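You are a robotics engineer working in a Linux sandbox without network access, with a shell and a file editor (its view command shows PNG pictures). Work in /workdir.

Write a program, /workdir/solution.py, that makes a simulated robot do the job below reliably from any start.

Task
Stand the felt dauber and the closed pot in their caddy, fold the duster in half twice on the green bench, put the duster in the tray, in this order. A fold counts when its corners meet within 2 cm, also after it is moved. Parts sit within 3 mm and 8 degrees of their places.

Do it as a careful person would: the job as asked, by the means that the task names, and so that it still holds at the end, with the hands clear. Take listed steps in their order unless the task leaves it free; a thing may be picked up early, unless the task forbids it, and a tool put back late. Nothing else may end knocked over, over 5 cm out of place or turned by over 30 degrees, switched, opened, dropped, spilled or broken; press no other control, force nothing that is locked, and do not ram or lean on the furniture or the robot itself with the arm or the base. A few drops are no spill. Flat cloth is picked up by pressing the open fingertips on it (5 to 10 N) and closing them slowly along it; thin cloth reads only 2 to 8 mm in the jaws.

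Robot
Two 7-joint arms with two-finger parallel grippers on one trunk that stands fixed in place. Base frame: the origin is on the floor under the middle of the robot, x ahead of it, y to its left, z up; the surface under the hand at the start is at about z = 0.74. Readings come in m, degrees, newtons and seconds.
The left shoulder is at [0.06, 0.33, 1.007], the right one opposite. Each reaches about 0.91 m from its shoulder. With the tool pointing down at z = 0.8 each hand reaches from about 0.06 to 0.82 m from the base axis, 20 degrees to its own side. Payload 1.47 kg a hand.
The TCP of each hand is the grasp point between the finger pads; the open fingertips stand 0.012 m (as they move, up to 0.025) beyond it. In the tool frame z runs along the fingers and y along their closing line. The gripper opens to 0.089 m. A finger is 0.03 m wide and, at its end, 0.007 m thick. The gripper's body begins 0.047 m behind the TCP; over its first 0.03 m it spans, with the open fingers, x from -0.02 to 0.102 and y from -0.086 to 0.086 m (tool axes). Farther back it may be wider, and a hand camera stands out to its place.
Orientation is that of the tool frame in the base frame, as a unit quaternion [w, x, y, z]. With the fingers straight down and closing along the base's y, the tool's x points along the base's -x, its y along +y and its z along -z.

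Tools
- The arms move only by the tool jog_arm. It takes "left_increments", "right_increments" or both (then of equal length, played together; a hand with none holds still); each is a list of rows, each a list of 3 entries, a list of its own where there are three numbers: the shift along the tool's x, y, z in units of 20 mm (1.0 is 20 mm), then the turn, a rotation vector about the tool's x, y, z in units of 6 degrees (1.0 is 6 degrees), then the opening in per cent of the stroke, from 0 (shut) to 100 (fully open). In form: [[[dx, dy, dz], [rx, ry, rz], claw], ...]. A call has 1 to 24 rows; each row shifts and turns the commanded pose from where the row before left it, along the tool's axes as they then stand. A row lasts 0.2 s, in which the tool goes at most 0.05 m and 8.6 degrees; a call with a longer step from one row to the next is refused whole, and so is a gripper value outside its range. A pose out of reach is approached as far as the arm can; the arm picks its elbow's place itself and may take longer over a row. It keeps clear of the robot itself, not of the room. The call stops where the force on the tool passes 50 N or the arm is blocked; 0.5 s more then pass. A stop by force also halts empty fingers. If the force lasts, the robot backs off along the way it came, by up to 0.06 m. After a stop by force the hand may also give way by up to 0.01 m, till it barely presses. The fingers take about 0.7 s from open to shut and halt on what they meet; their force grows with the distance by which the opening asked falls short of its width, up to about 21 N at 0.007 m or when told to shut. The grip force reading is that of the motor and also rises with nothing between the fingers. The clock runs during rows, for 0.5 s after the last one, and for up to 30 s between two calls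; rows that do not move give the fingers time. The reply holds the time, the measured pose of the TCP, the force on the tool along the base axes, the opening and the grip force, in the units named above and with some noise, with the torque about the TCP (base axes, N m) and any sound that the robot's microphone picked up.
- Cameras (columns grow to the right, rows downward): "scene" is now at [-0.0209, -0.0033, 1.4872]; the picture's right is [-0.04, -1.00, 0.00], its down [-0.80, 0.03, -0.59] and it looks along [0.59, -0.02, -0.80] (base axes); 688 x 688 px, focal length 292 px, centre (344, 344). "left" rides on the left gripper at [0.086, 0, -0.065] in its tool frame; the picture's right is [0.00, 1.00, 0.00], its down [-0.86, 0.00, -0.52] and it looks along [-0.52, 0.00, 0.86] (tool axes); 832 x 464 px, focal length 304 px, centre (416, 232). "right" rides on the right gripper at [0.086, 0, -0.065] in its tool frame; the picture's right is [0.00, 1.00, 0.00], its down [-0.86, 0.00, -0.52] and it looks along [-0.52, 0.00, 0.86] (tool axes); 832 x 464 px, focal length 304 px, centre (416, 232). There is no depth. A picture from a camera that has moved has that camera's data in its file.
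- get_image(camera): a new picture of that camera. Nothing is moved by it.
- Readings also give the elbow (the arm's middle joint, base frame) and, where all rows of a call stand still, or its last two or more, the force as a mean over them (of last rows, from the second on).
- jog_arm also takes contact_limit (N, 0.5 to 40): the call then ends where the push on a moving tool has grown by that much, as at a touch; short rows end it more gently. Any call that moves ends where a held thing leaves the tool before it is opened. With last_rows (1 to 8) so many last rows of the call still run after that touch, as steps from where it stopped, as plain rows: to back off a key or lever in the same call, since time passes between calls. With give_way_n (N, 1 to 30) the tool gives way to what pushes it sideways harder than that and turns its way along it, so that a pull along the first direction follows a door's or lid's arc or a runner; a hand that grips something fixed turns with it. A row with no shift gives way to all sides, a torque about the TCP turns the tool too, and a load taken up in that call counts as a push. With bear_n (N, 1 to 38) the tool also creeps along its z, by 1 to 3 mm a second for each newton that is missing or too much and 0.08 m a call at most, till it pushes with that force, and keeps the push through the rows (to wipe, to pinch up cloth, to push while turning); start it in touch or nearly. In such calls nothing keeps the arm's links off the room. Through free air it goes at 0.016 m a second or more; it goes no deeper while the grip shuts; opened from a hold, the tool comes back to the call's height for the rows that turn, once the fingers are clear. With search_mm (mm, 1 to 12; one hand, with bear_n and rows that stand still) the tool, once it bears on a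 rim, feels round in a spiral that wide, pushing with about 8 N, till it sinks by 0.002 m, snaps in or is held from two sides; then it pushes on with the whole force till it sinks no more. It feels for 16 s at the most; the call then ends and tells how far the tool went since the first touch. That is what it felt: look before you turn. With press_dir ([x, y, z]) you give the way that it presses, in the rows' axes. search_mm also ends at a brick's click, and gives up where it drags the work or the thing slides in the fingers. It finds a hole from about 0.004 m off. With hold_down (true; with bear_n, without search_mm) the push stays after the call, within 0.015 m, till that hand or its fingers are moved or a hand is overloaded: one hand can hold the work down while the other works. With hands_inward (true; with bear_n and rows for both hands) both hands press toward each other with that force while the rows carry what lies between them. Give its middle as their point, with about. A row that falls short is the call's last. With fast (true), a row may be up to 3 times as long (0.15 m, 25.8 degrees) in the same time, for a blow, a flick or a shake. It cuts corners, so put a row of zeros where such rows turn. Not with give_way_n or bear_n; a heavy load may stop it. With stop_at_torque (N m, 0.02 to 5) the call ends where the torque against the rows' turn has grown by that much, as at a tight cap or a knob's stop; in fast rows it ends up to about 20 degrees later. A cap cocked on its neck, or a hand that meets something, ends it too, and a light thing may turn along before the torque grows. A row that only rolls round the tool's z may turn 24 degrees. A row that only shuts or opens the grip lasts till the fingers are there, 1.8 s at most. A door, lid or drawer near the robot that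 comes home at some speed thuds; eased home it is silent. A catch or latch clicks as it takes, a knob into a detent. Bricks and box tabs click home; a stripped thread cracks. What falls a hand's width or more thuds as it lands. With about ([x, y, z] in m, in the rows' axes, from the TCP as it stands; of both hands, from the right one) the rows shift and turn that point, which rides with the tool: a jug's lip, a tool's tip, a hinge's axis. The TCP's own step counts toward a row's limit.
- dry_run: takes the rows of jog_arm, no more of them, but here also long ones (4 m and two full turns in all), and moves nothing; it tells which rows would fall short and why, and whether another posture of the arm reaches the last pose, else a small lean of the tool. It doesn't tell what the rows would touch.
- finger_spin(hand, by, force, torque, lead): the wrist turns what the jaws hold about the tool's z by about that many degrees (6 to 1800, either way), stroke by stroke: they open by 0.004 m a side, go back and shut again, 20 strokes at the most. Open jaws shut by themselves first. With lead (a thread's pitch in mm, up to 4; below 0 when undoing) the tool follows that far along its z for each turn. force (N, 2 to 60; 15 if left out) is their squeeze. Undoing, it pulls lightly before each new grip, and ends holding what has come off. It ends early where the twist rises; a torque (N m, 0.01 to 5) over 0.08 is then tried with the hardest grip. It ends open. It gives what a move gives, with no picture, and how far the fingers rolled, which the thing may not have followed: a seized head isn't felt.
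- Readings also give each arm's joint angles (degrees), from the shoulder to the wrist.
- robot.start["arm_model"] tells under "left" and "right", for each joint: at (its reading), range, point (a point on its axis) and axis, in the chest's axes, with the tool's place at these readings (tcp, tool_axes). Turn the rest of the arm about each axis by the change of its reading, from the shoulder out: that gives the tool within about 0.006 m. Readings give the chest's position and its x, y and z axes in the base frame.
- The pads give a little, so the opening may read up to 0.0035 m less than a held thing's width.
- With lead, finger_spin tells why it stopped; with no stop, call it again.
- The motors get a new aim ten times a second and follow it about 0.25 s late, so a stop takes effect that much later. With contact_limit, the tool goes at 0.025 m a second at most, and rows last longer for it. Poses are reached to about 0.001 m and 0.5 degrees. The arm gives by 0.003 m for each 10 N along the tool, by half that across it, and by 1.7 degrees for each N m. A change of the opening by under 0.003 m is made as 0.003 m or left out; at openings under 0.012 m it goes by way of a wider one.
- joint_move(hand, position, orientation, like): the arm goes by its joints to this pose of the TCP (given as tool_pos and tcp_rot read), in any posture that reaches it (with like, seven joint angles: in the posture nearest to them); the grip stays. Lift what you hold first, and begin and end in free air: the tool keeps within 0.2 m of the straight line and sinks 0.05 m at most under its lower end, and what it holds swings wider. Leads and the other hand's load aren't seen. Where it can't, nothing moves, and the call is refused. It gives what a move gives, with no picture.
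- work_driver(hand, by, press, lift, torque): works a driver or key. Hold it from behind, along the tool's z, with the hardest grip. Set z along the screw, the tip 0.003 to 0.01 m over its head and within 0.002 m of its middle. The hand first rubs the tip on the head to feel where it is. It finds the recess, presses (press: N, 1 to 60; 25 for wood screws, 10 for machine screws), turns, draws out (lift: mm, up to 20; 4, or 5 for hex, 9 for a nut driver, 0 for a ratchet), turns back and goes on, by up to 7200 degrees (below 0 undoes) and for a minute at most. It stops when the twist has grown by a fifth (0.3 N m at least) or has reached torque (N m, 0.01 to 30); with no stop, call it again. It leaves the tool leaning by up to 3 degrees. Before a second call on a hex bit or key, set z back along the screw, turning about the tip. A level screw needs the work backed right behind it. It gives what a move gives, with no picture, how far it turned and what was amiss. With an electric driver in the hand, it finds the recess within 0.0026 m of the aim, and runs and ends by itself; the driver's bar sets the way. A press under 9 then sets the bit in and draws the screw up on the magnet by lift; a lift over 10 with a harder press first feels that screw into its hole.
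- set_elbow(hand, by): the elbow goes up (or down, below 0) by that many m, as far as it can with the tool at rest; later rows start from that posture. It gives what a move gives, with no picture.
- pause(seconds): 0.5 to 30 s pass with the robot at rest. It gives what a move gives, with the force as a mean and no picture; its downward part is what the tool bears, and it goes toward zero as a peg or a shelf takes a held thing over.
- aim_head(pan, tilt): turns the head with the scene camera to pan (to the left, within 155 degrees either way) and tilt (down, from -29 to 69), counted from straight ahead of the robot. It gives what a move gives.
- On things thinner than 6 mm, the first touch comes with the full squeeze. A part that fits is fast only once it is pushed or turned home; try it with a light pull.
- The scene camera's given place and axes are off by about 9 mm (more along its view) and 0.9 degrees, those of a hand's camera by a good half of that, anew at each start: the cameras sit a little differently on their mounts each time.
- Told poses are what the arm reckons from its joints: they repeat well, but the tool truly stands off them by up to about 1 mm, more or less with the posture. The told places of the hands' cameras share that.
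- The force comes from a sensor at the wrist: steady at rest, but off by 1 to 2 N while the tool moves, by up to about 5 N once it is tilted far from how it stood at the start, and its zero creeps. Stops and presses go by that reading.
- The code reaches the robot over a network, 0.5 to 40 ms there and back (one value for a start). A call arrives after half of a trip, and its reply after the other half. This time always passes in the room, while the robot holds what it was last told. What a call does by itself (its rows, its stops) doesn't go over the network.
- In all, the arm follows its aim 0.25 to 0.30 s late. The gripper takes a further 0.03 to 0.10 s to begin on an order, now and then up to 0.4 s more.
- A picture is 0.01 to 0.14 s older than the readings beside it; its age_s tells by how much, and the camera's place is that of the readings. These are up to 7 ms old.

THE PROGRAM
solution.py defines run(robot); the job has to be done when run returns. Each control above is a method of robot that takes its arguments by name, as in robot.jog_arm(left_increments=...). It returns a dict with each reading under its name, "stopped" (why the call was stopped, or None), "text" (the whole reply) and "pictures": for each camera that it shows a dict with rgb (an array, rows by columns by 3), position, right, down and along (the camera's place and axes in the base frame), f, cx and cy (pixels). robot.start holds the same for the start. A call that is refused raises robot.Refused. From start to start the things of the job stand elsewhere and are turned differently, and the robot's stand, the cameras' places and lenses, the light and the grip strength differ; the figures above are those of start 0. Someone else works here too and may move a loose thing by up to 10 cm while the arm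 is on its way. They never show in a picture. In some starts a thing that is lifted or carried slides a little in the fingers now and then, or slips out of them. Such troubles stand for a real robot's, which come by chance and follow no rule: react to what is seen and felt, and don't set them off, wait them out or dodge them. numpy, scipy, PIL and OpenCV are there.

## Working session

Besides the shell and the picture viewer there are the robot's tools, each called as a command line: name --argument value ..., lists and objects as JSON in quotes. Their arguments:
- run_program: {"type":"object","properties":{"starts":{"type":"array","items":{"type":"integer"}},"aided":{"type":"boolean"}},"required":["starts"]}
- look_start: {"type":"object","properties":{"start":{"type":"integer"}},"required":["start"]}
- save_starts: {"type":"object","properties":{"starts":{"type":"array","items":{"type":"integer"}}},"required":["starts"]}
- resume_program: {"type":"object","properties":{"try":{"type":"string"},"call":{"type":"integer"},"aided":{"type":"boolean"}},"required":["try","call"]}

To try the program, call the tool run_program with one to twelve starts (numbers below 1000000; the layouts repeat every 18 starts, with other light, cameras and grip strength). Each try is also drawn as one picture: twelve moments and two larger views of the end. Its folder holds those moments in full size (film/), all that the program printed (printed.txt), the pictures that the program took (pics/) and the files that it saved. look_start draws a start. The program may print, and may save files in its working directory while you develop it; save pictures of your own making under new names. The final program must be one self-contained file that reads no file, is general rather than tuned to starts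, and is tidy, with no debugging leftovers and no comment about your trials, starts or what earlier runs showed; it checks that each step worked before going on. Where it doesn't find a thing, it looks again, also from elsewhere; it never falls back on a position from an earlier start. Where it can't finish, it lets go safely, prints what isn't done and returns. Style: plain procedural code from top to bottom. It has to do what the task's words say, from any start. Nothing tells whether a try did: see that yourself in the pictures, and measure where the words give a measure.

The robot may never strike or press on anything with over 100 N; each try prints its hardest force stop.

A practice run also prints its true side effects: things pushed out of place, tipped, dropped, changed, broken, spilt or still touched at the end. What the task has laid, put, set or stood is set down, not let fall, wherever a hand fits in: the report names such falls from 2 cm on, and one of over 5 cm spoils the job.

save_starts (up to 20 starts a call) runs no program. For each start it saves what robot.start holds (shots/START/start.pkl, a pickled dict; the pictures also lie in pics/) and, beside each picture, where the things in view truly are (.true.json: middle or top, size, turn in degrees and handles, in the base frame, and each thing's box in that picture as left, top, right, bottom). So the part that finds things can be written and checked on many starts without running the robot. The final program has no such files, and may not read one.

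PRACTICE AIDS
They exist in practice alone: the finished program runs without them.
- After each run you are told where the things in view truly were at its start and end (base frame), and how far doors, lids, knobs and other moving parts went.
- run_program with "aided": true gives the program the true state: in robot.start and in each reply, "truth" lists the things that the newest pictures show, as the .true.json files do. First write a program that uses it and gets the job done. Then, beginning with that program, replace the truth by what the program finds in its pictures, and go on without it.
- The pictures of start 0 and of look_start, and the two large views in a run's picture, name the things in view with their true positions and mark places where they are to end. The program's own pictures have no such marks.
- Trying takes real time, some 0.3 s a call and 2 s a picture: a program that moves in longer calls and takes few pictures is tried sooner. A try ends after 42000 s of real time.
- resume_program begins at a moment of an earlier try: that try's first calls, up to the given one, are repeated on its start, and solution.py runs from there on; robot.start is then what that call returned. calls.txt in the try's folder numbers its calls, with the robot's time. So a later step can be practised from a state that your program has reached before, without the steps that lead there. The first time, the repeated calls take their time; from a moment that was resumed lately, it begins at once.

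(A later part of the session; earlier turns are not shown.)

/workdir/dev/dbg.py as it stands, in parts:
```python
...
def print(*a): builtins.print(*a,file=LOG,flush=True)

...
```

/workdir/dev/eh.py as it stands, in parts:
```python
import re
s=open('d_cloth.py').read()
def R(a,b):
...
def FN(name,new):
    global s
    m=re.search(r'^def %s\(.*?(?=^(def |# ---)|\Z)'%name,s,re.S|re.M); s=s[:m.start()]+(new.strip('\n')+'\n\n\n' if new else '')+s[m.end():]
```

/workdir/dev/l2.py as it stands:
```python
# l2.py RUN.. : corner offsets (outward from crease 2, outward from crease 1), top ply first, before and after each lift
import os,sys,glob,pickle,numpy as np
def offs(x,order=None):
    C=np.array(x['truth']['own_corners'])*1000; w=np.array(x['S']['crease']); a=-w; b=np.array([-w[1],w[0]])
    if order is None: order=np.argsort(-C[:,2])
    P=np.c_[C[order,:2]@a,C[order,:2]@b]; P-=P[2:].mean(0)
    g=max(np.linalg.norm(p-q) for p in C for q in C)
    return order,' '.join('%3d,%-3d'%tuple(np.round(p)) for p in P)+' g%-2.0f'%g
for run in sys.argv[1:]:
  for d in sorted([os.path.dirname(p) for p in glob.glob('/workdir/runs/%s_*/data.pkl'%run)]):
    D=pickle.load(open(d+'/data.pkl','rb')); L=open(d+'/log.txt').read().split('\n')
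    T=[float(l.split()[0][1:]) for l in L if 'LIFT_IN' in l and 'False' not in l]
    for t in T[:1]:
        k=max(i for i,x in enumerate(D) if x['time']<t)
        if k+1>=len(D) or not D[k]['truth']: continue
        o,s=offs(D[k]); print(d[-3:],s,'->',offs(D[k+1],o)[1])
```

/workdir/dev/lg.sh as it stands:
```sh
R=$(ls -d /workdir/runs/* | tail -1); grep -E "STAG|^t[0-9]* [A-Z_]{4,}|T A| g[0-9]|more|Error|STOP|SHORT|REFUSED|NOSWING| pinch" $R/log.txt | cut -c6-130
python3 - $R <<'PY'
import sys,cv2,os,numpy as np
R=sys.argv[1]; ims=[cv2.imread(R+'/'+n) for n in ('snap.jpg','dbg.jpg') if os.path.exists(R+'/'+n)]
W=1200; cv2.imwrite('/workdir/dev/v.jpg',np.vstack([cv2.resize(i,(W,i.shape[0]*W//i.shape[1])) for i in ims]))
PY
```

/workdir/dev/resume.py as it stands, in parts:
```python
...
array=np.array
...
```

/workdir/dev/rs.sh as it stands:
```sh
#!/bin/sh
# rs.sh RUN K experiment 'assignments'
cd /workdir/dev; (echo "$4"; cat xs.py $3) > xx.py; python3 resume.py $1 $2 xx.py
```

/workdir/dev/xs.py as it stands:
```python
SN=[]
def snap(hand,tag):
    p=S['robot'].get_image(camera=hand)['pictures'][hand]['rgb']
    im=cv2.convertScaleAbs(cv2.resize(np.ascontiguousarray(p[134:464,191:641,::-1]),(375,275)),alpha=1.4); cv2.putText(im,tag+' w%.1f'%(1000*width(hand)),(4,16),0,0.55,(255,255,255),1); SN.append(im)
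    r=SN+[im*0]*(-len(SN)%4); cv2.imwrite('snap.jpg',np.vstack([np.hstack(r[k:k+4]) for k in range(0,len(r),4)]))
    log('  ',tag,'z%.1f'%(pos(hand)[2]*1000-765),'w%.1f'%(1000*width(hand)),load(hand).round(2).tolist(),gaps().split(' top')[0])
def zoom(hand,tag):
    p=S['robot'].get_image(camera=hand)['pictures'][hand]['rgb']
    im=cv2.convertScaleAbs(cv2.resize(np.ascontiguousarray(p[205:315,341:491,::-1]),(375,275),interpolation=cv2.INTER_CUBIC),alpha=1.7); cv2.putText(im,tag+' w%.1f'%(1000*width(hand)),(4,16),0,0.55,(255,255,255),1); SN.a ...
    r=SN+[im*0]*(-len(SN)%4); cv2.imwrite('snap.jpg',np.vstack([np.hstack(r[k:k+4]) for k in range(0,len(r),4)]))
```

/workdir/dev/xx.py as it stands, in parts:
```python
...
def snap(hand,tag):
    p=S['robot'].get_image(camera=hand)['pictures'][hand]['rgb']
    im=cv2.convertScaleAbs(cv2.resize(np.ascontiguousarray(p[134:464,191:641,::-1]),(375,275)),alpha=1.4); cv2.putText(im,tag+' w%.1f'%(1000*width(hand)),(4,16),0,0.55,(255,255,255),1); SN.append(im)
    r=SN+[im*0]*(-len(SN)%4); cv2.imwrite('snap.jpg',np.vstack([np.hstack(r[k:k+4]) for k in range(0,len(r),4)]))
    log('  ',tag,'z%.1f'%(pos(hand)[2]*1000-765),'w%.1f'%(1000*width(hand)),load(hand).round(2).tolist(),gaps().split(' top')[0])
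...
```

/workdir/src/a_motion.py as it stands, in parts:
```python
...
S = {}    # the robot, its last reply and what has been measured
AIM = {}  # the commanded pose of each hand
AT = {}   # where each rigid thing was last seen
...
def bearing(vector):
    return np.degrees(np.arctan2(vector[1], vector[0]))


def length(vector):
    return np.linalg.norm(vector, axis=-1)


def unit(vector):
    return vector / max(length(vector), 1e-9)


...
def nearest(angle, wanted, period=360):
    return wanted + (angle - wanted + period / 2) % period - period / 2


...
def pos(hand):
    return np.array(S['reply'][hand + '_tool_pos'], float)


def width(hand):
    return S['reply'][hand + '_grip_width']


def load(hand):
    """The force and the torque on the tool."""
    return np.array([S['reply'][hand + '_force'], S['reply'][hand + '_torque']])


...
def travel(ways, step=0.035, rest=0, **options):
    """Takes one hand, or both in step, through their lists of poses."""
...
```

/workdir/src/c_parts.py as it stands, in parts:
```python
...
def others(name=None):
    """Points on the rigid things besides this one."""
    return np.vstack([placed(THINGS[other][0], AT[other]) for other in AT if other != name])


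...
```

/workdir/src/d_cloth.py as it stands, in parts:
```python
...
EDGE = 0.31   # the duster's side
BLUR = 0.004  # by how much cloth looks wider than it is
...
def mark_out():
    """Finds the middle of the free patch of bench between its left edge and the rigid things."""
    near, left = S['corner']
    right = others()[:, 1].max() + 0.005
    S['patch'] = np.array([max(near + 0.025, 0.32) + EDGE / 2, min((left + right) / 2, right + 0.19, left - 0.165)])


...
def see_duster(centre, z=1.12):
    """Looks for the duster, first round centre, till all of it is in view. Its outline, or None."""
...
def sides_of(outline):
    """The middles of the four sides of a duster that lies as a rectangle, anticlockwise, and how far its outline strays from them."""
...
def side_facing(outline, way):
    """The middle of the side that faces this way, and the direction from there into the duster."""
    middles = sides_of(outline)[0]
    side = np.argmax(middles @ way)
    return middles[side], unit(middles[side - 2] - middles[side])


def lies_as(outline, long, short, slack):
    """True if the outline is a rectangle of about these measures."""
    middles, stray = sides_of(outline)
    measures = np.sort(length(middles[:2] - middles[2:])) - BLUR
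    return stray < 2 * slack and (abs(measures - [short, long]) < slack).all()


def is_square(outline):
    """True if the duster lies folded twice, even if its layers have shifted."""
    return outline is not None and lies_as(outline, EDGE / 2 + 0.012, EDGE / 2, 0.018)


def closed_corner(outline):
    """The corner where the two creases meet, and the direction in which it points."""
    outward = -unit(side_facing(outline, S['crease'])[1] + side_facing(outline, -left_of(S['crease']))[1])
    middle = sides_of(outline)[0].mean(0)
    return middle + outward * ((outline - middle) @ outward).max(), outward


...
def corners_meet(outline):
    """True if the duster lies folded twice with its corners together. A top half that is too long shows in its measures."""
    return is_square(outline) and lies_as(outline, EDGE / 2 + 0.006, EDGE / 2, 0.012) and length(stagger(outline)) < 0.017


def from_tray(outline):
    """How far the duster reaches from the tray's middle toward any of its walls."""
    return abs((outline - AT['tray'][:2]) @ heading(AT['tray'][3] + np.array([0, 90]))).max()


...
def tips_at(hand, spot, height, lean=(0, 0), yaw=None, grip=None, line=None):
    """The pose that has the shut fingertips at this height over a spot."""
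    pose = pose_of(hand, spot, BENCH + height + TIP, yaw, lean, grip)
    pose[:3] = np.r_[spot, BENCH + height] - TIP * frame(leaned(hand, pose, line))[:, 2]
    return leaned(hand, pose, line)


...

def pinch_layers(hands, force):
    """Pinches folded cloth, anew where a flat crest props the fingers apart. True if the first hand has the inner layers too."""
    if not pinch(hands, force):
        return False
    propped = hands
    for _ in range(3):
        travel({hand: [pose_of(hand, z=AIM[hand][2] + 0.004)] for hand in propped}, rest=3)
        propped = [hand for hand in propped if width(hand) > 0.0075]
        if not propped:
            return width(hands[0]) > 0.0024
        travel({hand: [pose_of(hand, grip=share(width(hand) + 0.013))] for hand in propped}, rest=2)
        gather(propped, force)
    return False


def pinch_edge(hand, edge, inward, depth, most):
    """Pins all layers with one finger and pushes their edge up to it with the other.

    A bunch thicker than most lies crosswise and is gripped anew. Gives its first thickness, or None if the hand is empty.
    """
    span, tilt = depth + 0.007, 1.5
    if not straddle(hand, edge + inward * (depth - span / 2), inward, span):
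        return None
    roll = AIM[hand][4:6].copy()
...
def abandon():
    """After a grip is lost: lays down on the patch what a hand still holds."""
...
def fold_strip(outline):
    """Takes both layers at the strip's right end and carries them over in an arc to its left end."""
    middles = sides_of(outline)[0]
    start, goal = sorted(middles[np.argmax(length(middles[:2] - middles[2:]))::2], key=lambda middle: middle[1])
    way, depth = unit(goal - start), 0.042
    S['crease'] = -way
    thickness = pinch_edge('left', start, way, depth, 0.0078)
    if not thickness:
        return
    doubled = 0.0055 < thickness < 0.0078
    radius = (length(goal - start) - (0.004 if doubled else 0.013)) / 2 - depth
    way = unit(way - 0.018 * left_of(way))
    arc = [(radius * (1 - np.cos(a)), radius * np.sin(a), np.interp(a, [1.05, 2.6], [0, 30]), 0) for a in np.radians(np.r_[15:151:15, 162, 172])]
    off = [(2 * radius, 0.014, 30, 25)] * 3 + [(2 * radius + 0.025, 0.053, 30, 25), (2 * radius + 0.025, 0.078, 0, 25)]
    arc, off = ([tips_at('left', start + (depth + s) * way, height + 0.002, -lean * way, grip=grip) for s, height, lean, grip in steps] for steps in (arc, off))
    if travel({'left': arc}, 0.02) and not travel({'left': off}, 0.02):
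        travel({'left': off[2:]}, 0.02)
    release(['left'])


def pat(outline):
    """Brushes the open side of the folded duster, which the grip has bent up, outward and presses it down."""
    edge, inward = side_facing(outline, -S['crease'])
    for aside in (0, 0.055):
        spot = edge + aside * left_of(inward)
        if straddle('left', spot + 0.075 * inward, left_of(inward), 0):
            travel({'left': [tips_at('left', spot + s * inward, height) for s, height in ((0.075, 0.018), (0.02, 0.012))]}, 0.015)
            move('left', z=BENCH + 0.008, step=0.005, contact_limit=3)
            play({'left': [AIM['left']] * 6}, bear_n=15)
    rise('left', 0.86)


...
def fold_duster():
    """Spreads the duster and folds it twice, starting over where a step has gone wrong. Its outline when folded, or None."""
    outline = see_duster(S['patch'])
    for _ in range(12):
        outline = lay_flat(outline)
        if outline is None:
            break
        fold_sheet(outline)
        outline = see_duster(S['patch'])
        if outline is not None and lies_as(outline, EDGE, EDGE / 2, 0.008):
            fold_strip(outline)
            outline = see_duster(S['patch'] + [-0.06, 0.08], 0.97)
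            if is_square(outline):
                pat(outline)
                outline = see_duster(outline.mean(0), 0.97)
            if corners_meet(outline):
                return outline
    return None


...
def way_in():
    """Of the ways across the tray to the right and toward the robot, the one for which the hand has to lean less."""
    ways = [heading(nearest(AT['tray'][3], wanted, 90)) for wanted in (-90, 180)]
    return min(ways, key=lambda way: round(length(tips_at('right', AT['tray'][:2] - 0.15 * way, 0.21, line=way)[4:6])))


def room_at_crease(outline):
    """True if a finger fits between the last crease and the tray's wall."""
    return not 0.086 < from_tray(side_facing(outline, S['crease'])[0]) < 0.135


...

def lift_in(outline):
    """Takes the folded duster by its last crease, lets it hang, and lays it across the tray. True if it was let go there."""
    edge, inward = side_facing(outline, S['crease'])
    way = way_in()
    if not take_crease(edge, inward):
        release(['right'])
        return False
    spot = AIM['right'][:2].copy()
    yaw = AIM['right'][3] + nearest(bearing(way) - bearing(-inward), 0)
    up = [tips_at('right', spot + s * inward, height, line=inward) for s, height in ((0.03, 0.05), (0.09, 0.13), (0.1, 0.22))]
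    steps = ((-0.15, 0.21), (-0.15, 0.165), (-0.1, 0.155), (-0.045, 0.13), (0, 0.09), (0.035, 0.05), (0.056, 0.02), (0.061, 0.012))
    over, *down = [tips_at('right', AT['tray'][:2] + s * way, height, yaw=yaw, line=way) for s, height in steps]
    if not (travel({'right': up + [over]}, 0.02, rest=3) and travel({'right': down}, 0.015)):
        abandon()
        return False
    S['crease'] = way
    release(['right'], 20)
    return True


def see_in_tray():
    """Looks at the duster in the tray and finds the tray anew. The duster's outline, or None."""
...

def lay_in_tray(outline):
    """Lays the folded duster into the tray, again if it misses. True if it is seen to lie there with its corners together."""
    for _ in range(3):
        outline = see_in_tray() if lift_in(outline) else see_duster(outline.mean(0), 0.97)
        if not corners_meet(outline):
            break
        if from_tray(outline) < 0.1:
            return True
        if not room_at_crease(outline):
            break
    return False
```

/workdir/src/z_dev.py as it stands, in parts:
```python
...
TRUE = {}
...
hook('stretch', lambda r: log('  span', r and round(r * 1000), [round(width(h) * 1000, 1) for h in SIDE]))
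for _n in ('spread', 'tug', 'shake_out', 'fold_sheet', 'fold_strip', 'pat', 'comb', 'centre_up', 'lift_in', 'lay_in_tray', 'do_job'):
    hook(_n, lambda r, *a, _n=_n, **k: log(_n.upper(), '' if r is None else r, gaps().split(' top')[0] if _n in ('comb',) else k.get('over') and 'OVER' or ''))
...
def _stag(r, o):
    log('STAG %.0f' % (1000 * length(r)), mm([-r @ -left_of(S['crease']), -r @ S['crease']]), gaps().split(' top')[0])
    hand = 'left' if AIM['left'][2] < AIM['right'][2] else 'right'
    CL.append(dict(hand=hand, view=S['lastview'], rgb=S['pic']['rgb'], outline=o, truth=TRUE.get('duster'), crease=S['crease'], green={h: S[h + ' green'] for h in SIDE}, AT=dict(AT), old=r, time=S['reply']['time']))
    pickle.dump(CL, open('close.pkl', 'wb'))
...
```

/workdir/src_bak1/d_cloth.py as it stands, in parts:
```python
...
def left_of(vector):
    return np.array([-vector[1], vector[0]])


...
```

resume_program --try "163_start259" --call 175 --aided true

```text
start 259: the program ran to its end; ended at 410 s after 21 calls; force stops 0; side effects: none; picture: runs/167_start259/film.png
truly, at the start (base frame, m): caddy middle [0.339, -0.058, 0.748], turned 94.0 degrees; turned pot middle [0.253, -0.005, 0.759], turned 162.0 degrees; turned lid middle [0.343, -0.228, 0.756], turned 124.0 degrees; felt dauber middle [0.246, -0.236, 0.767], turned 8.0 degrees; duster middle [0.428, 0.191, 0.76], its own corners [[0.462, 0.236, 0.741], [0.516, 0.152, 0.756], [0.332, 0.146, 0.741], [0.406, 0.27, 0.742]], 26% lying open; green bench top [0.54, -0.27, 0.74], turned 180.0 degrees; tray top [0.563, -0.161, 0.745], turned -93.0 degrees; maple pillar middle [0.312, -0.323, 0.822], turned -90.0 degrees; vane wheel middle [0.478, -0.38, 0.763], turned -90.0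 degrees; maple pillar middle [0.312, -0.371, 0.822], turned -90.0 degrees; maple pillar middle [0.312, -0.419, 0.822], turned -90.0 degrees; tray middle [0.563, -0.161, 0.755], turned -93.0 degrees; maple pillar middle [0.312, -0.467, 0.822], turned -90.0 degrees; red candle middle [0.258, -0.323, 0.78], turned -90.0 degrees; red candle middle [0.258, -0.371, 0.78], turned -90.0 degrees; pillar rack middle [0.285, -0.395, 0.752], turned -90.0 degrees
truly, at the end (base frame, m): caddy middle [0.339, -0.058, 0.748], turned 94.0 degrees; turned pot middle [0.253, -0.005, 0.759], turned 162.0 degrees; turned lid middle [0.343, -0.228, 0.756], turned 124.0 degrees; felt dauber middle [0.246, -0.236, 0.767], turned 8.0 degrees; duster middle [0.4, 0.264, 0.746], its own corners [[0.485, 0.325, 0.741], [0.473, 0.327, 0.74], [0.475, 0.326, 0.741], [0.483, 0.328, 0.741]], 24% lying open; green bench top [0.54, -0.27, 0.74], turned 180.0 degrees; tray top [0.563, -0.161, 0.745], turned -93.0 degrees; maple pillar middle [0.312, -0.467, 0.822], turned -90.0 degrees; red tape gun middle [0.404, 0.5, 0.769], turned 0.0 degrees; maple pillar middle [0.312, -0.419, 0.822], turned -90.0 degrees; pyramid base middle [0.445, -0.59, 0.755], turned -90.0 degrees; fan shaft middle [0.258, -0.734, 0.825], turned -90.0 degrees; turned tree middle [0.258, -0.546, 0.783], turned -90.0 degrees; turned tree middle [0.258, -0.593, 0.783], turned -90.0 degrees; maple pillar middle [0.312, -0.371, 0.822], turned -90.0 degrees; turned tree middle [0.258, -0.64, 0.783], turned -90.0 degrees
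```

```bash
cd /workdir/dev; sh lg.sh; cp v.jpg v1.jpg; sh rs.sh 163_start259 7 x64.py "V=dict(depths=(0.042,0.042),hi=0.02,aside=0.02)"
```

```text
T A0.27 160x162 s4 gap 7 top 13 (483 347 3)(478 351 1)(480 351 1)(483 349 2)
EDGE50 6.1>6.1
HANG (70 20 -8)(58 23 -16)(66 19 -14)(70 24 -15) w 4.6
T A0.25 150x159 s82 
['175 374.9 s get_image\n']
```

resume_program --try "163_start259" --call 175 --aided true

```text
start 259: the program ran to its end; ended at 412 s after 22 calls; force stops 0; side effects: none; picture: runs/168_start259/film.png
truly, at the start (base frame, m): caddy middle [0.339, -0.058, 0.748], turned 94.0 degrees; turned pot middle [0.253, -0.005, 0.759], turned 162.0 degrees; turned lid middle [0.343, -0.228, 0.756], turned 124.0 degrees; felt dauber middle [0.246, -0.236, 0.767], turned 8.0 degrees; duster middle [0.428, 0.191, 0.76], its own corners [[0.462, 0.236, 0.741], [0.516, 0.152, 0.756], [0.332, 0.146, 0.741], [0.406, 0.27, 0.742]], 26% lying open; green bench top [0.54, -0.27, 0.74], turned 180.0 degrees; tray top [0.563, -0.161, 0.745], turned -93.0 degrees; maple pillar middle [0.312, -0.323, 0.822], turned -90.0 degrees; vane wheel middle [0.478, -0.38, 0.763], turned -90.0 degrees; maple pillar middle [0.312, -0.371, 0.822], turned -90.0 degrees; maple pillar middle [0.312, -0.419, 0.822], turned -90.0 degrees; tray middle [0.563, -0.161, 0.755], turned -93.0 degrees; maple pillar middle [0.312, -0.467, 0.822], turned -90.0 degrees; red candle middle [0.258, -0.323, 0.78], turned -90.0 degrees; red candle middle [0.258, -0.371, 0.78], turned -90.0 degrees; pillar rack middle [0.285, -0.395, 0.752], turned -90.0 degrees
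truly, at the end (base frame, m): caddy middle [0.339, -0.058, 0.748], turned 94.0 degrees; turned pot middle [0.253, -0.005, 0.759], turned 162.0 degrees; turned lid middle [0.343, -0.228, 0.756], turned 124.0 degrees; felt dauber middle [0.246, -0.236, 0.767], turned 8.0 degrees; duster middle [0.411, 0.263, 0.748], its own corners [[0.479, 0.34, 0.741], [0.46, 0.335, 0.741], [0.456, 0.344, 0.743], [0.475, 0.341, 0.741]], 24% lying open; green bench top [0.54, -0.27, 0.74], turned 180.0 degrees; tray top [0.563, -0.161, 0.745], turned -93.0 degrees; maple pillar middle [0.312, -0.467, 0.822], turned -90.0 degrees; red tape gun middle [0.404, 0.5, 0.769], turned 0.0 degrees; maple pillar middle [0.312, -0.419, 0.822], turned -90.0 degrees; pyramid base middle [0.445, -0.59, 0.755], turned -90.0 degrees; fan shaft middle [0.258, -0.734, 0.825], turned -90.0 degrees; turned tree middle [0.258, -0.546, 0.783], turned -90.0 degrees; turned tree middle [0.258, -0.593, 0.783], turned -90.0 degrees; maple pillar middle [0.312, -0.371, 0.822], turned -90.0 degrees; turned tree middle [0.258, -0.64, 0.783], turned -90.0 degrees
```

```bash
cd /workdir/dev; sh lg.sh; python3 -c "
import cv2,numpy as np
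cv2.imwrite('v.jpg',np.vstack([cv2.imread('v1.jpg'),cv2.imread('v.jpg')]))"
```

```text
T A0.27 160x162 s4 gap 7 top 13 (483 347 3)(478 351 1)(480 351 1)(483 349 2)
EDGE42 7.6>7.6
HANG (46 21 -1)(27 18 -15)(27 1 5)(43 20 0) w 2.7
T A0.25 153x156 s41 
```

View /workdir/dev/v.jpg

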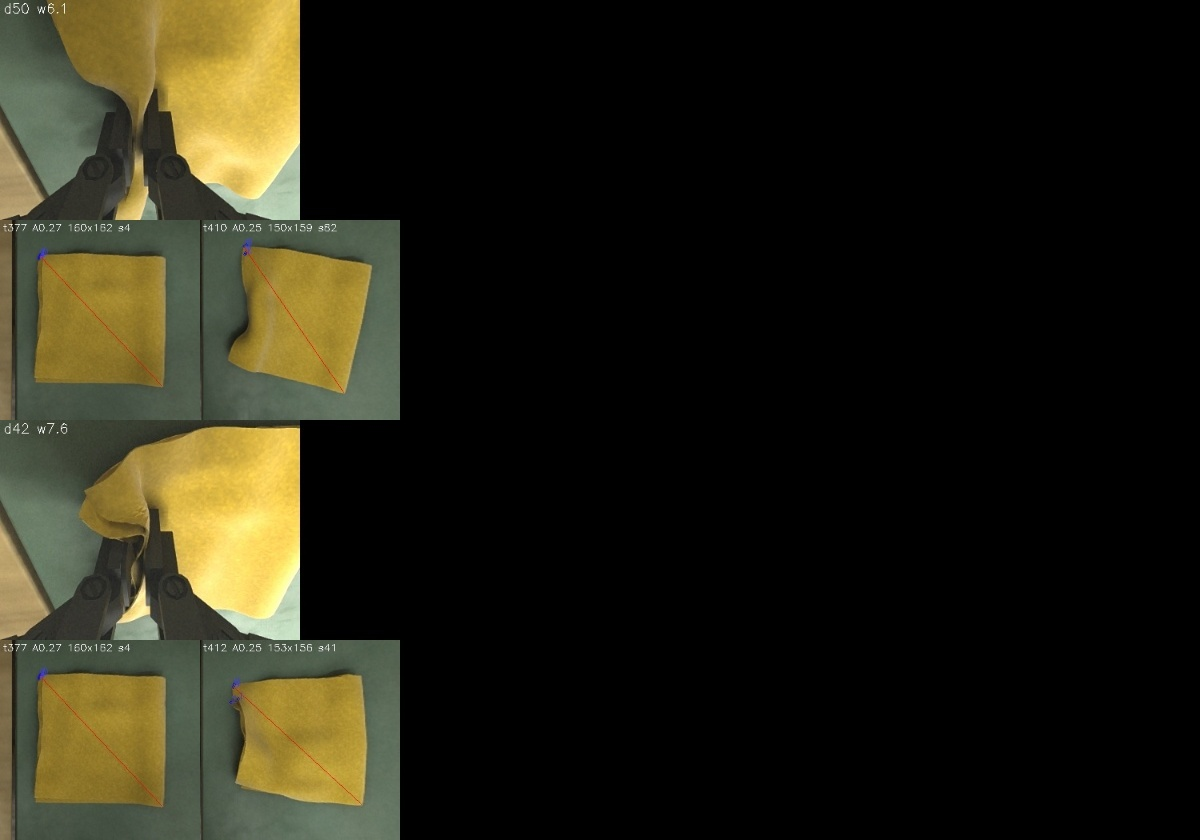

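```bash
cd /workdir/runs; for d in 162_* 163_*; do grep -m1 " patch" $d/log.txt | awk -v d=$d '{gsub(/[()]/,""); print substr(d,10)%18, "patch",$3,$4,"left margin",$6-$4-157}'; done | sort -n | awk '!s[$1]++' | tr '\n' ';'; echo; cat ../src/a_motion.py | sed -n 1,213p
```

```text
0 patch 528 104 left margin 8;1 patch 475 107 left margin 9;2 patch 478 138 left margin 24;3 patch 475 254 left margin 8;4 patch 528 104 left margin 8;5 patch 528 82 left margin 30;6 patch 526 136 left margin 26;7 patch 475 192 left margin 20;8 patch 578 3 left margin 61;9 patch 578 204 left margin 8;10 patch 480 64 left margin 50;11 patch 475 147 left margin 17;12 patch 475 90 left margin 72;13 patch 475 141 left margin 21;14 patch 475 160 left margin 52;15 patch 478 192 left margin 20;16 patch 478 195 left margin 19;17 patch 476 106 left margin 8;
"""Stands the dauber and the closed pot in their caddy, folds the duster twice and lays it in the tray.

A pose is [x, y, z, yaw, lean x, lean y, opening]: the TCP in metres, the turn of the hand about the upright
and the lean of its fingertips in degrees, and the opening in per cent.
"""
import cv2
import numpy as np
from scipy.ndimage import gaussian_filter1d, minimum_filter1d
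from scipy.optimize import least_squares
from scipy.spatial.transform import Rotation as Rot

BENCH = 0.74     # height of the bench
TIP = 0.025      # from the TCP to the tips of the shut fingers
STROKE = 0.0888  # full opening of the fingers
SIDE = {'left': 1, 'right': -1}
OTHER = {'left': 'right', 'right': 'left'}
S = {}    # the robot, its last reply and what has been measured
AIM = {}  # the commanded pose of each hand
AT = {}   # where each rigid thing was last seen


def heading(degrees):
    return np.array([np.cos(np.radians(degrees)), np.sin(np.radians(degrees))])


def bearing(vector):
    return np.degrees(np.arctan2(vector[1], vector[0]))


def length(vector):
    return np.linalg.norm(vector, axis=-1)


def unit(vector):
    return vector / max(length(vector), 1e-9)


def left_of(vector):
    return np.array([-vector[1], vector[0]])


def nearest(angle, wanted, period=360):
    return wanted + (angle - wanted + period / 2) % period - period / 2


# ---------------------------------------------------------------- moving

def pos(hand):
    return np.array(S['reply'][hand + '_tool_pos'], float)


def width(hand):
    return S['reply'][hand + '_grip_width']


def load(hand):
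    """The force and the torque on the tool."""
    return np.array([S['reply'][hand + '_force'], S['reply'][hand + '_torque']])


def frame(pose):
    """The tool's axes in a pose."""
    lean = Rot.from_rotvec(np.radians([pose[5], -pose[4], 0]))
    return (lean * Rot.from_euler('z', pose[3], degrees=True)).as_matrix() @ np.diag([-1., 1, -1])


def measured(hand):
    """The pose that the readings tell."""
    w, x, y, z = S['reply'][hand + '_tcp_rot']
    axes = Rot.from_quat([x, y, z, w]).as_matrix()
    lean = np.degrees(np.arccos(np.clip(-axes[2, 2], -1, 1))) * unit(axes[:2, 2])
    upright = Rot.from_rotvec(np.radians([-lean[1], lean[0], 0])).as_matrix() @ axes
    return np.r_[pos(hand), nearest(bearing(-upright[:, 0]), AIM[hand][3]), lean, AIM[hand][6]]


def pose_of(hand, xy=None, z=None, yaw=None, lean=None, grip=None):
    """The hand's commanded pose with some entries changed."""
    pose = AIM[hand].copy()
    for value, entry in ((xy, slice(0, 2)), (z, 2), (yaw, 3), (lean, slice(4, 6)), (grip, 6)):
        if value is not None:
            pose[entry] = value
    return pose


def shoulder(hand):
    return S['chest'] + S['model'][hand]['point'][0]


def wrist_ray(hand, pose):
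    return pose[:3] - 0.247 * frame(pose)[:, 2] - shoulder(hand)


def in_reach(hand, pose):
    return 0.235 < length(wrist_ray(hand, pose)) < 0.705


def leaned(hand, pose, line=None):
    """The pose with as much added lean as brings it within reach; if a line is given, along that line only."""
    pose, away = pose.copy(), unit((pose[:3] - shoulder(hand))[:2])
    if line is not None:
        away = line * np.sign(line @ away)
    while not in_reach(hand, pose) and length(pose[4:6]) < 45:
        pose[4:6] += away * np.sign(length(wrist_ray(hand, pose)) - 0.5)
    return pose


def forward(hand, joints):
    """Elbow, TCP and tool axes at these joint angles."""
    model = S['model'][hand]
    turns = Rot.from_rotvec(np.array(model['axis']) * np.radians(joints - model['at'])[:, None]).as_matrix()
    axes, shift, points = np.eye(3), S['chest'], []
    for turn, point in zip(turns, np.array(model['point'])):
        points.append(axes @ point + shift)
        shift = shift + axes @ (point - turn @ point)
        axes = axes @ turn
    return points[3], axes @ model['tcp'] + shift, axes @ np.array(model['tool_axes']).T


def posture(hand, pose):
    """Joint angles that reach the pose with the elbow swung outward, or None."""
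    side, wanted, ray = SIDE[hand], frame(pose), unit(wrist_ray(hand, pose))
    outward = unit(side * np.cross([0, 0, 1], ray))
    normal = heading(-30) @ [outward, side * np.cross(ray, outward)]

    def miss(joints):
        elbow, tcp, axes = forward(hand, joints)
        return np.r_[tcp - pose[:3], 0.3 * Rot.from_matrix(wanted.T @ axes).as_rotvec(), 0.05 * (elbow - shoulder(hand)) @ normal]

    limits = np.array(S['model'][hand]['range']) + [6, -6]
    limits[1, 0] = 0
    guess = [-side * bearing(ray) - 60, 40, 70, 120, -35, 55, side * (pose[3] - bearing(ray)) - 155]
    solved = least_squares(miss, np.clip(guess, limits[:, 0] + 1, limits[:, 1] - 1), bounds=limits.T, x_scale=50, max_nfev=60)
    return solved.x if length(solved.fun[:6]) < 0.001 else None


def swing(hand, pose):
    """Moves by the joints into a roomy posture. True if that was possible."""
    joints = posture(hand, pose)
    if joints is None:
        return False
    x, y, z, w = Rot.from_matrix(frame(pose)).as_quat()
    try:
        S['reply'] = S['robot'].joint_move(hand=hand, position=pose[:3].tolist(), orientation=[w, x, y, z], like=joints.tolist())
    except S['robot'].Refused:
        return False
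    AIM[hand] = np.r_[pose[:6], AIM[hand][6]]
    if S['reply']['stopped']:
        AIM[hand] = measured(hand)
    return not S['reply']['stopped']


def play(paths, **options):
    """Runs equally long lists of poses, one row each. True if they were run to the end."""
    for first in range(0, len(next(iter(paths.values()))), 24):
        rows = {hand + '_increments': [] for hand in paths}
        for hand, poses in paths.items():
            for pose in poses[first:first + 24]:
                back = frame(AIM[hand]).T
                shift = back @ (pose[:3] - AIM[hand][:3]) / 0.02
                turn = np.degrees(Rot.from_matrix(back @ frame(pose)).as_rotvec()) / 6
                rows[hand + '_increments'].append([shift.tolist(), turn.tolist(), float(np.clip(pose[6], 0, 100))])
                AIM[hand] = pose
        S['reply'] = S['robot'].jog_arm(**rows, **options)
        cut = S['reply']['stopped'] or 'out of reach' in S['reply']['text']
        for hand in paths:
            if cut or 'bear_n' in options or length(pos(hand) - AIM[hand][:3]) > 0.015:
                AIM[hand] = measured(hand)
        if cut:
            return False
    return True


def travel(ways, step=0.035, rest=0, **options):
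    """Takes one hand, or both in step, through their lists of poses."""
    paths = {hand: [AIM[hand]] for hand in ways}
    for goals in zip(*ways.values()):
        changes = [goal - paths[hand][-1] for hand, goal in zip(ways, goals)]
        count = max(max(length(d[:3]) / step, (abs(d[3]) + length(d[4:6])) / 8, 1) for d in changes)
        for hand, goal in zip(ways, goals):
            paths[hand] += list(np.linspace(paths[hand][-1], goal, int(np.ceil(count - 1e-6)) + 1)[1:])
    return play({hand: path[1:] + [path[-1]] * rest for hand, path in paths.items()}, **options)


def move(hand, xy=None, z=None, yaw=None, lean=None, grip=None, **options):
    return travel({hand: [pose_of(hand, xy, z, yaw, lean, grip)]}, **options)


def rise(hand, z):
    """Lifts a hand that is lower than z. A stop that letting go has caused is passed over."""
    for _ in range(2):
        if AIM[hand][2] < z - 0.005:
            travel({hand: [leaned(hand, pose_of(hand, z=z))]})


def hover(hand, xy, z, yaw, grip=None, lean=(0, 0)):
    """Takes an empty hand over everything on the bench to a pose. True if it got there."""
    goal = leaned(hand, pose_of(hand, xy, z, yaw, lean, grip))
    far = length(goal[:2] - AIM[hand][:2]) > 0.2 or abs(yaw - AIM[hand][3]) > 40
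    level = max(z, 0.98 if far else 0.85)
    rise(hand, level)
    above = leaned(hand, pose_of(hand, xy, level, yaw, lean, grip))
    if far:
        swing(hand, above)
    return travel({hand: [above, goal]}) or travel({hand: [above, goal]})


def park(hand):
    """Takes a hand out of the other one's way, sideways at first where the two are close."""
    spot, gap = np.array([0.42, SIDE[hand] * 0.56]), (AIM[hand] - AIM[OTHER[hand]])[:2]
    if length(AIM[hand][:2] - spot) > 0.02:
        if length(gap) < 0.26:
            travel({hand: [leaned(hand, pose_of(hand, AIM[OTHER[hand]][:2] + 0.28 * unit(gap), max(AIM[hand][2], 0.88)))]})
        hover(hand, spot, 1.06, 270 if hand == 'left' else -150, 100)
```

```bash
cd /workdir/dev; grep -n -A14 "^def others" ../src/*.py | cut -d- -f3- | head -20; cat > gm.py <<'E'
import sys,pickle,numpy as np,glob
exec(''.join(open(f).read() for f in sorted(glob.glob('/workdir/src/[a-d]_*.py'))))
R={}
for d in sorted(glob.glob('/workdir/runs/16[12]_*/data.pkl')+glob.glob('/workdir/runs/15[89]_*/data.pkl')+glob.glob('/workdir/runs/160_*/data.pkl')):
    k=int(d.split('start')[1].split('/')[0])%18; D=pickle.load(open(d,'rb'))[0]
    if 'S' not in D or (k in R and '162_' not in d): continue
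    S.update(D['S']); AT.update(D['AT']); p=S['patch']; e=p+[-0.06,-0.157]
    R[k]='%2d end %s caddy %s tray %s %3.0f  width %.0f'%(k,(1000*e).round(),(1000*(AT['caddy'][:2]-e)).round(),(1000*(AT['tray'][:2]-e)).round(),nearest(AT['tray'][3],0,90),1000*(S['corner'][1]-others()[:,1].max()))
for k in sorted(R): print(R[k])
E
python3 gm.py
```

```text
../src/c_parts.py:53:def others(name=None):
    """Points on the rigid things besides this one."""
    return np.vstack([placed(THINGS[other][0], AT[other]) for other in AT if other != name])


def choose_grip(name):
    """A hand that reaches the part and its seat, and a yaw at which the fingers have room."""
    near = others(name) - AT[name][:3]
    near = near[near[:, 2] > 0.02, :2]
    choices = []
    for hand in ('right', 'left'):
        for turn in (0, -30, 30, -60, 60, -90):
            yaw = YAW[hand] + turn
            crowd = np.sum((abs(near @ heading(yaw)) < 0.022) & (abs(near @ heading(yaw + 90)) < GRIPS[name][2] / 200 * STROKE + 0.02))
            lean = sum(length(leaned(hand, pose_of(hand, spot[:2], BENCH + 0.05, yaw, (0, 0)))[4:6]) for spot in (AT[name], seat_of(name)))
 0 end [466. -70.] caddy [  30. -193.] tray [ 224. -166.] -25  width 369
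 1 end [415. -91.] caddy [ -16. -157.] tray [ 167. -156.]   8  width 398
 2 end [418. -51.] caddy [  44. -194.] tray [ 232. -157.]   9  width 408
 3 end [415.  97.] caddy [ -14. -198.] tray [ 174. -184.]  10  width 328
 4 end [470. -67.] caddy [  48. -212.] tray [ 227. -154.]  15  width 364
 5 end [468. -75.] caddy [  43. -191.] tray [ 239. -167.]  20  width 380
 6 end [466. -21.] caddy [  37. -105.] tray [ 238. -154.]  -4  width 370
 7 end [415.  35.] caddy [-75. -95.] tray [ 148. -196.]  -3  width 360
 8 end [ 518. -154.] caddy [  39. -181.] tray [ 221. -154.]   7  width 413
 9 end [520.  11.] caddy [  31. -162.] tray [ 206. -160.] -12  width 396
10 end [420. -93.] caddy [  50. -163.] tray [ 227. -146.]   2  width 402
11 end [415. -10.] caddy [ -78. -131.] tray [ 125. -156.]  22  width 353
12 end [415. -67.] caddy [ -53. -124.] tray [ 139. -148.]  -3  width 424
13 end [415. -16.] caddy [ -52. -237.] tray [ 139. -157.] -19  width 361
14 end [415.   3.] caddy [ -35. -201.] tray [ 160. -155.]  -8  width 404
15 end [418.  35.] caddy [  21. -180.] tray [ 215. -139.]  -6  width 358
16 end [420.  33.] caddy [  24. -177.] tray [ 222. -152.]  14  width 363
17 end [418. -64.] caddy [  28. -173.] tray [ 227. -161.]  24  width 361
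```

```bash
cd /workdir; cp -r src src_bak13; cd src; cat ../dev/eh.py; cat ../dev/eh.py - > e.py <<'E'
R("left - 0.165)])","left - 0.172)])")
R("""right end and carries them over in an arc to its left end""","""left end and carries them over in an arc to its right end""")
R("key=lambda middle: middle[1])","key=lambda middle: -middle[1])")
R("way = unit(way - 0.018 * left_of(way))","way = unit(way + 0.018 * left_of(way))")
R("S['patch'] + [-0.06, 0.08], 0.97","S['patch'] - [0.06, 0.08], 0.97")
R("-unit(side_facing(outline, S['crease'])[1] + side_facing(outline, -left_of(S['crease']))[1])","-unit(side_facing(outline, S['crease'])[1] + side_facing(outline, left_of(S['crease']))[1])")
R("spot = edge + aside * left_of(inward)\n","spot = edge - aside * left_of(inward)\n")
i=s.index("def pinch_layers"); s=s[:i]+s[s.index("def pinch_edge"):]
i=s.index("def room_at_crease"); s=s[:i]+s[s.index("def lift_in"):]
FN('lift_in','''def lift_in(outline):
    """Takes all layers at the folded duster's open side, lets it hang, and lays it across the tray. True if it was let go there."""
    edge, inward = side_facing(outline, -S['crease'])
    way = way_in()
    if not pinch_edge('right', edge, inward, 0.046, 0.0085):
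        return False
    spot = AIM['right'][:2].copy()
    yaw = AIM['right'][3] + nearest(bearing(way) - bearing(-inward), 0)
    up = [tips_at('right', spot + s * inward, height, line=inward) for s, height in ((0.02, 0.05), (0.07, 0.13), (0.08, 0.2))]
    steps = ((-0.15, 0.2), (-0.15, 0.14), (-0.1, 0.13), (-0.05, 0.11), (-0.01, 0.075), (0.02, 0.04), (0.034, 0.016))
    over, *down = [tips_at('right', AT['tray'][:2] + s * way, height, yaw=yaw, line=way) for s, height in steps]
    if not (travel({'right': up + [over]}, 0.02, rest=3) and travel({'right': down}, 0.015)):
        abandon()
        return False
    S['crease'] = -way
    release(['right'], 25)
    return True
''')
FN('lay_in_tray','''def lay_in_tray(outline):
    """Lays the folded duster into the tray. True if it is seen to lie there with its corners together."""
    if not lift_in(outline):
        return False
    outline = see_in_tray()
    return corners_meet(outline) and from_tray(outline) < 0.1
''')
open('d_cloth.py','w').write(s)
E
python3 e.py; grep -n "left_of(S\['crease'\])" *.py ../dev/l2.py | cut -c1-150; sed -i "s/mm(\[-r @ -left_of(S\['crease'\]), /mm([-r @ left_of(S['crease']), /" z_dev.py
cd ../dev; cat > x65.py <<'E'
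globals().update(V)
def cs(): return np.array(TRUE['duster']['own_corners'])*1000
def hg(h): B=cs(); return ''.join('(%d %d %d)'%tuple(b-1000*pos(h)) for b in B)+' w %.1f'%(1000*width(h))
_pe=pinch_edge
def pinch_edge(h,*a):
    r=_pe(h,*a); snap(h,'grip'); return r
_rl=release
def release(hands,*a):
    snap(hands[0],'before release'); _rl(hands,*a); snap(hands[0],'free')
def experiment():
    o=see_duster(S['patch'])
    fold_strip(o)
    o=see_duster(S['patch']-[0.06,0.08],0.97)
    if is_square(o):
        pat(o); o=see_duster(o.mean(0),0.97); corners_meet(o)
        lay_in_tray(o)
E
awk '/ T A/{n++} /FOLD_SHEET/{print n}' ../runs/163_start259/log.txt; sh rs.sh 163_start259 5 x65.py "V=dict()"
```

```text
import re
s=open('d_cloth.py').read()
def R(a,b):
    global s
    assert s.count(a)==1,(s.count(a),a); s=s.replace(a,b)
def FN(name,new):
    global s
    m=re.search(r'^def %s\(.*?(?=^(def |# ---)|\Z)'%name,s,re.S|re.M); s=s[:m.start()]+(new.strip('\n')+'\n\n\n' if new else '')+s[m.end():]
d_cloth.py:140:    outward = -unit(side_facing(outline, S['crease'])[1] + side_facing(outline, left_of(S['crease']))[1])
e.py:14:R("-unit(side_facing(outline, S['crease'])[1] + side_facing(outline, -left_of(S['crease']))[1])","-unit(side_facing(outline, S['crease'])[1] +
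z_dev.py:94:    log('STAG %.0f' % (1000 * length(r)), mm([-r @ -left_of(S['crease']), -r @ S['crease']]), gaps().split(' top')[0])
5
['147 328.4 s get_image\n']
```

resume_program --try "163_start259" --call 147 --aided true

```text
start 259: the program ran to its end; ended at 359 s after 21 calls; force stops 0; side effects: none; picture: runs/169_start259/film.png
truly, at the start (base frame, m): caddy middle [0.339, -0.058, 0.748], turned 94.0 degrees; turned pot middle [0.253, -0.005, 0.759], turned 162.0 degrees; turned lid middle [0.343, -0.228, 0.756], turned 124.0 degrees; felt dauber middle [0.246, -0.236, 0.767], turned 8.0 degrees; duster middle [0.428, 0.191, 0.76], its own corners [[0.462, 0.236, 0.741], [0.516, 0.152, 0.756], [0.332, 0.146, 0.741], [0.406, 0.27, 0.742]], 26% lying open; green bench top [0.54, -0.27, 0.74], turned 180.0 degrees; tray top [0.563, -0.161, 0.745], turned -93.0 degrees; maple pillar middle [0.312, -0.323, 0.822], turned -90.0 degrees; vane wheel middle [0.478, -0.38, 0.763], turned -90.0 degrees; maple pillar middle [0.312, -0.371, 0.822], turned -90.0 degrees; maple pillar middle [0.312, -0.419, 0.822], turned -90.0 degrees; tray middle [0.563, -0.161, 0.755], turned -93.0 degrees; maple pillar middle [0.312, -0.467, 0.822], turned -90.0 degrees; red candle middle [0.258, -0.323, 0.78], turned -90.0 degrees; red candle middle [0.258, -0.371, 0.78], turned -90.0 degrees; pillar rack middle [0.285, -0.395, 0.752], turned -90.0 degrees
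truly, at the end (base frame, m): caddy middle [0.339, -0.058, 0.748], turned 94.0 degrees; turned pot middle [0.253, -0.005, 0.759], turned 162.0 degrees; turned lid middle [0.343, -0.228, 0.756], turned 124.0 degrees; felt dauber middle [0.246, -0.236, 0.767], turned 8.0 degrees; duster middle [0.402, 0.109, 0.746], its own corners [[0.475, 0.043, 0.742], [0.426, 0.071, 0.789], [0.451, 0.084, 0.776], [0.473, 0.045, 0.743]], 24% lying open; green bench top [0.54, -0.27, 0.74], turned 180.0 degrees; tray top [0.563, -0.161, 0.745], turned -93.0 degrees; maple pillar middle [0.312, -0.467, 0.822], turned -90.0 degrees; maple pillar middle [0.312, -0.419, 0.822], turned -90.0 degrees; pyramid base middle [0.445, -0.59, 0.755], turned -90.0 degrees; fan shaft middle [0.258, -0.734, 0.825], turned -90.0 degrees; turned tree middle [0.258, -0.546, 0.783], turned -90.0 degrees; turned tree middle [0.258, -0.593, 0.783], turned -90.0 degrees; maple pillar middle [0.312, -0.371, 0.822], turned -90.0 degrees; turned tree middle [0.258, -0.64, 0.783], turned -90.0 degrees; red candle middle [0.258, -0.467, 0.78], turned -90.0 degrees
truly, parts that move: postal carton right wall turns from 90 (shut) to 0 (open) degrees: 2 at the start, 2 to 2 on the way, 2 at the end; postal carton back wall turns from 90 (shut) to 0 (open) degrees: 178 at the start, 178 to 178 on the way, 178 at the end; postal carton back top flap turns from 90 (shut) to 0 (open) degrees: 0 at the start, 0 to 0 on the way, 0 at the end; postal carton right bottom flap turns from 90 (shut) to 0 (open) degrees: -0 at the start, -0 to -0 on the way, -0 at the end; postal carton back bottom flap turns from 90 (shut) to 0 (open) degrees: 0 at the start, 0 to 0 on the way, 0 at the end
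```

```bash
cd /workdir/dev; sh lg.sh
```

```text
T A0.52 159x315 s3 gap 3,4 top 11 (476 40 2)(473 354 1)(476 355 1)(474 43 3)
EDGE42 7.2>7.2
FOLD_STRIP  
T A0.25 150x156 s82 
```

View /workdir/dev/v.jpg

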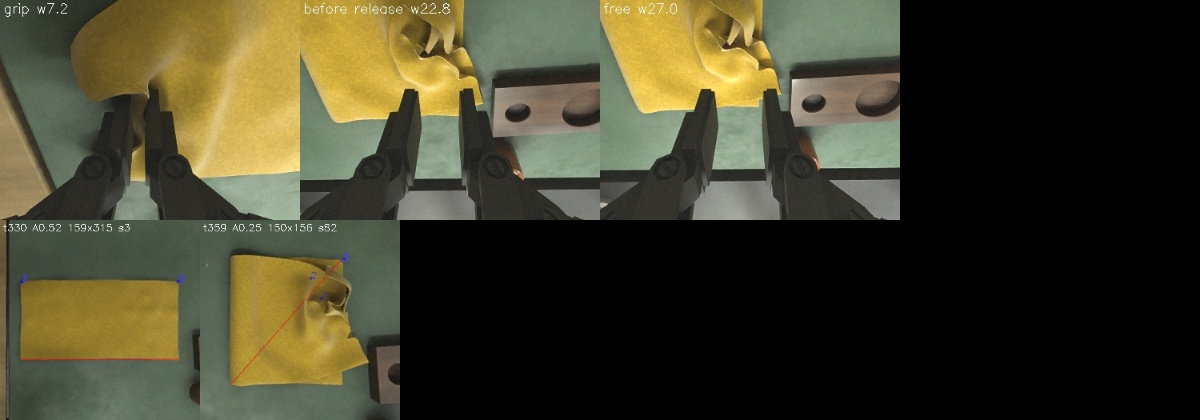

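```bash
cd /workdir/src; cat ../dev/eh.py - > e.py <<'E'
FN('lies_as','''def lies_as(outline, long, short, slack, ragged=False):
    """True if the outline is a rectangle of about these measures, with straight sides unless they may be ragged."""
    middles, stray = sides_of(outline)
    measures = np.sort(length(middles[:2] - middles[2:])) - BLUR
    return (ragged or stray < 2 * slack) and (abs(measures - [short, long]) < slack).all()
''')
R("EDGE / 2 + 0.012, EDGE / 2, 0.018)","EDGE / 2 + 0.008, EDGE / 2 - 0.005, 0.022, ragged=True)")
open('d_cloth.py','w').write(s)
E
python3 e.py; cd ../dev; sh rs.sh 163_start259 5 x65.py "V=dict()"
```

```text
['147 328.4 s get_image\n']
```

resume_program --try "163_start259" --call 147 --aided true

```text
start 259: the program ran to its end; ended at 432 s after 66 calls; force stops 0; side effects: none; picture: runs/170_start259/film.png
truly, at the start (base frame, m): caddy middle [0.339, -0.058, 0.748], turned 94.0 degrees; turned pot middle [0.253, -0.005, 0.759], turned 162.0 degrees; turned lid middle [0.343, -0.228, 0.756], turned 124.0 degrees; felt dauber middle [0.246, -0.236, 0.767], turned 8.0 degrees; duster middle [0.428, 0.191, 0.76], its own corners [[0.462, 0.236, 0.741], [0.516, 0.152, 0.756], [0.332, 0.146, 0.741], [0.406, 0.27, 0.742]], 26% lying open; green bench top [0.54, -0.27, 0.74], turned 180.0 degrees; tray top [0.563, -0.161, 0.745], turned -93.0 degrees; maple pillar middle [0.312, -0.323, 0.822], turned -90.0 degrees; vane wheel middle [0.478, -0.38, 0.763], turned -90.0 degrees; maple pillar middle [0.312, -0.371, 0.822], turned -90.0 degrees; maple pillar middle [0.312, -0.419, 0.822], turned -90.0 degrees; tray middle [0.563, -0.161, 0.755], turned -93.0 degrees; maple pillar middle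 [0.312, -0.467, 0.822], turned -90.0 degrees; red candle middle [0.258, -0.323, 0.78], turned -90.0 degrees; red candle middle [0.258, -0.371, 0.78], turned -90.0 degrees; pillar rack middle [0.285, -0.395, 0.752], turned -90.0 degrees
truly, at the end (base frame, m): caddy middle [0.339, -0.058, 0.748], turned 94.0 degrees; turned pot middle [0.253, -0.005, 0.759], turned 162.0 degrees; turned lid middle [0.343, -0.228, 0.756], turned 124.0 degrees; felt dauber middle [0.246, -0.236, 0.767], turned 8.0 degrees; duster middle [0.569, -0.151, 0.75], its own corners [[0.625, -0.238, 0.746], [0.636, -0.224, 0.766], [0.631, -0.233, 0.759], [0.627, -0.236, 0.746]], 25% lying open; green bench top [0.54, -0.27, 0.74], turned 180.0 degrees; tray top [0.563, -0.161, 0.745], turned -93.0 degrees; tray middle [0.563, -0.161, 0.755], turned -93.0 degrees; vane wheel middle [0.478, -0.38, 0.763], turned -90.0 degrees; red tape gun middle [0.404, 0.5, 0.769], turned 0.0 degrees; postal carton right wall middle [0.38, 0.67, 0.744], turned to 2.0 degrees (shut 90.0, open 0.0); postal carton back wall middle [0.38, 0.7, 0.751], turned to 178.0 degrees (shut 90.0, open 0.0); postal carton back top flap middle [0.469, 0.7, 0.751], turned to 0.0 degrees (shut 90.0, open 0.0); maple pillar middle [0.312, -0.323, 0.822], turned -90.0 degrees; candle pyramid leaflet middle [0.728, -0.59, 0.873], turned -90.0 degrees; maple pillar middle [0.312, -0.371, 0.822], turned -90.0 degrees
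truly, parts that move: postal carton right wall turns from 90 (shut) to 0 (open) degrees: 2 at the start, 2 to 2 on the way, 2 at the end; postal carton back wall turns from 90 (shut) to 0 (open) degrees: 178 at the start, 178 to 178 on the way, 178 at the end; postal carton back top flap turns from 90 (shut) to 0 (open) degrees: 0 at the start, 0 to 0 on the way, 0 at the end; postal carton back bottom flap turns from 90 (shut) to 0 (open) degrees: 0 at the start, 0 to 0 on the way, 0 at the end; postal carton left wall turns from 90 (shut) to 0 (open) degrees: 2 at the start, 2 to 2 on the way, 2 at the end
```

```bash
cd /workdir/dev; sh lg.sh
```

```text
T A0.52 159x315 s3 gap 3,4 top 11 (476 40 2)(473 354 1)(476 355 1)(474 43 3)
EDGE42 8.4>4.2
FOLD_STRIP  
T A0.26 156x160 s6 gap 31 top 22 (475 42 2)(477 65 22)(471 50 16)(473 45 3)
T A0.26 157x161 s6 gap 23 top 17 (477 42 2)(479 61 14)(475 47 6)(476 44 3)
STAG 24 (-3 24) gap 23
EDGE46 7.2>7.2
LIFT_IN True 
T A0.27 160x162 s5 gap 27 top 35 (625 -238 6)(636 -224 26)(631 -233 19)(627 -236 6)
STAG 37 (-9 36) gap 27
LAY_IN_TRAY False 
```

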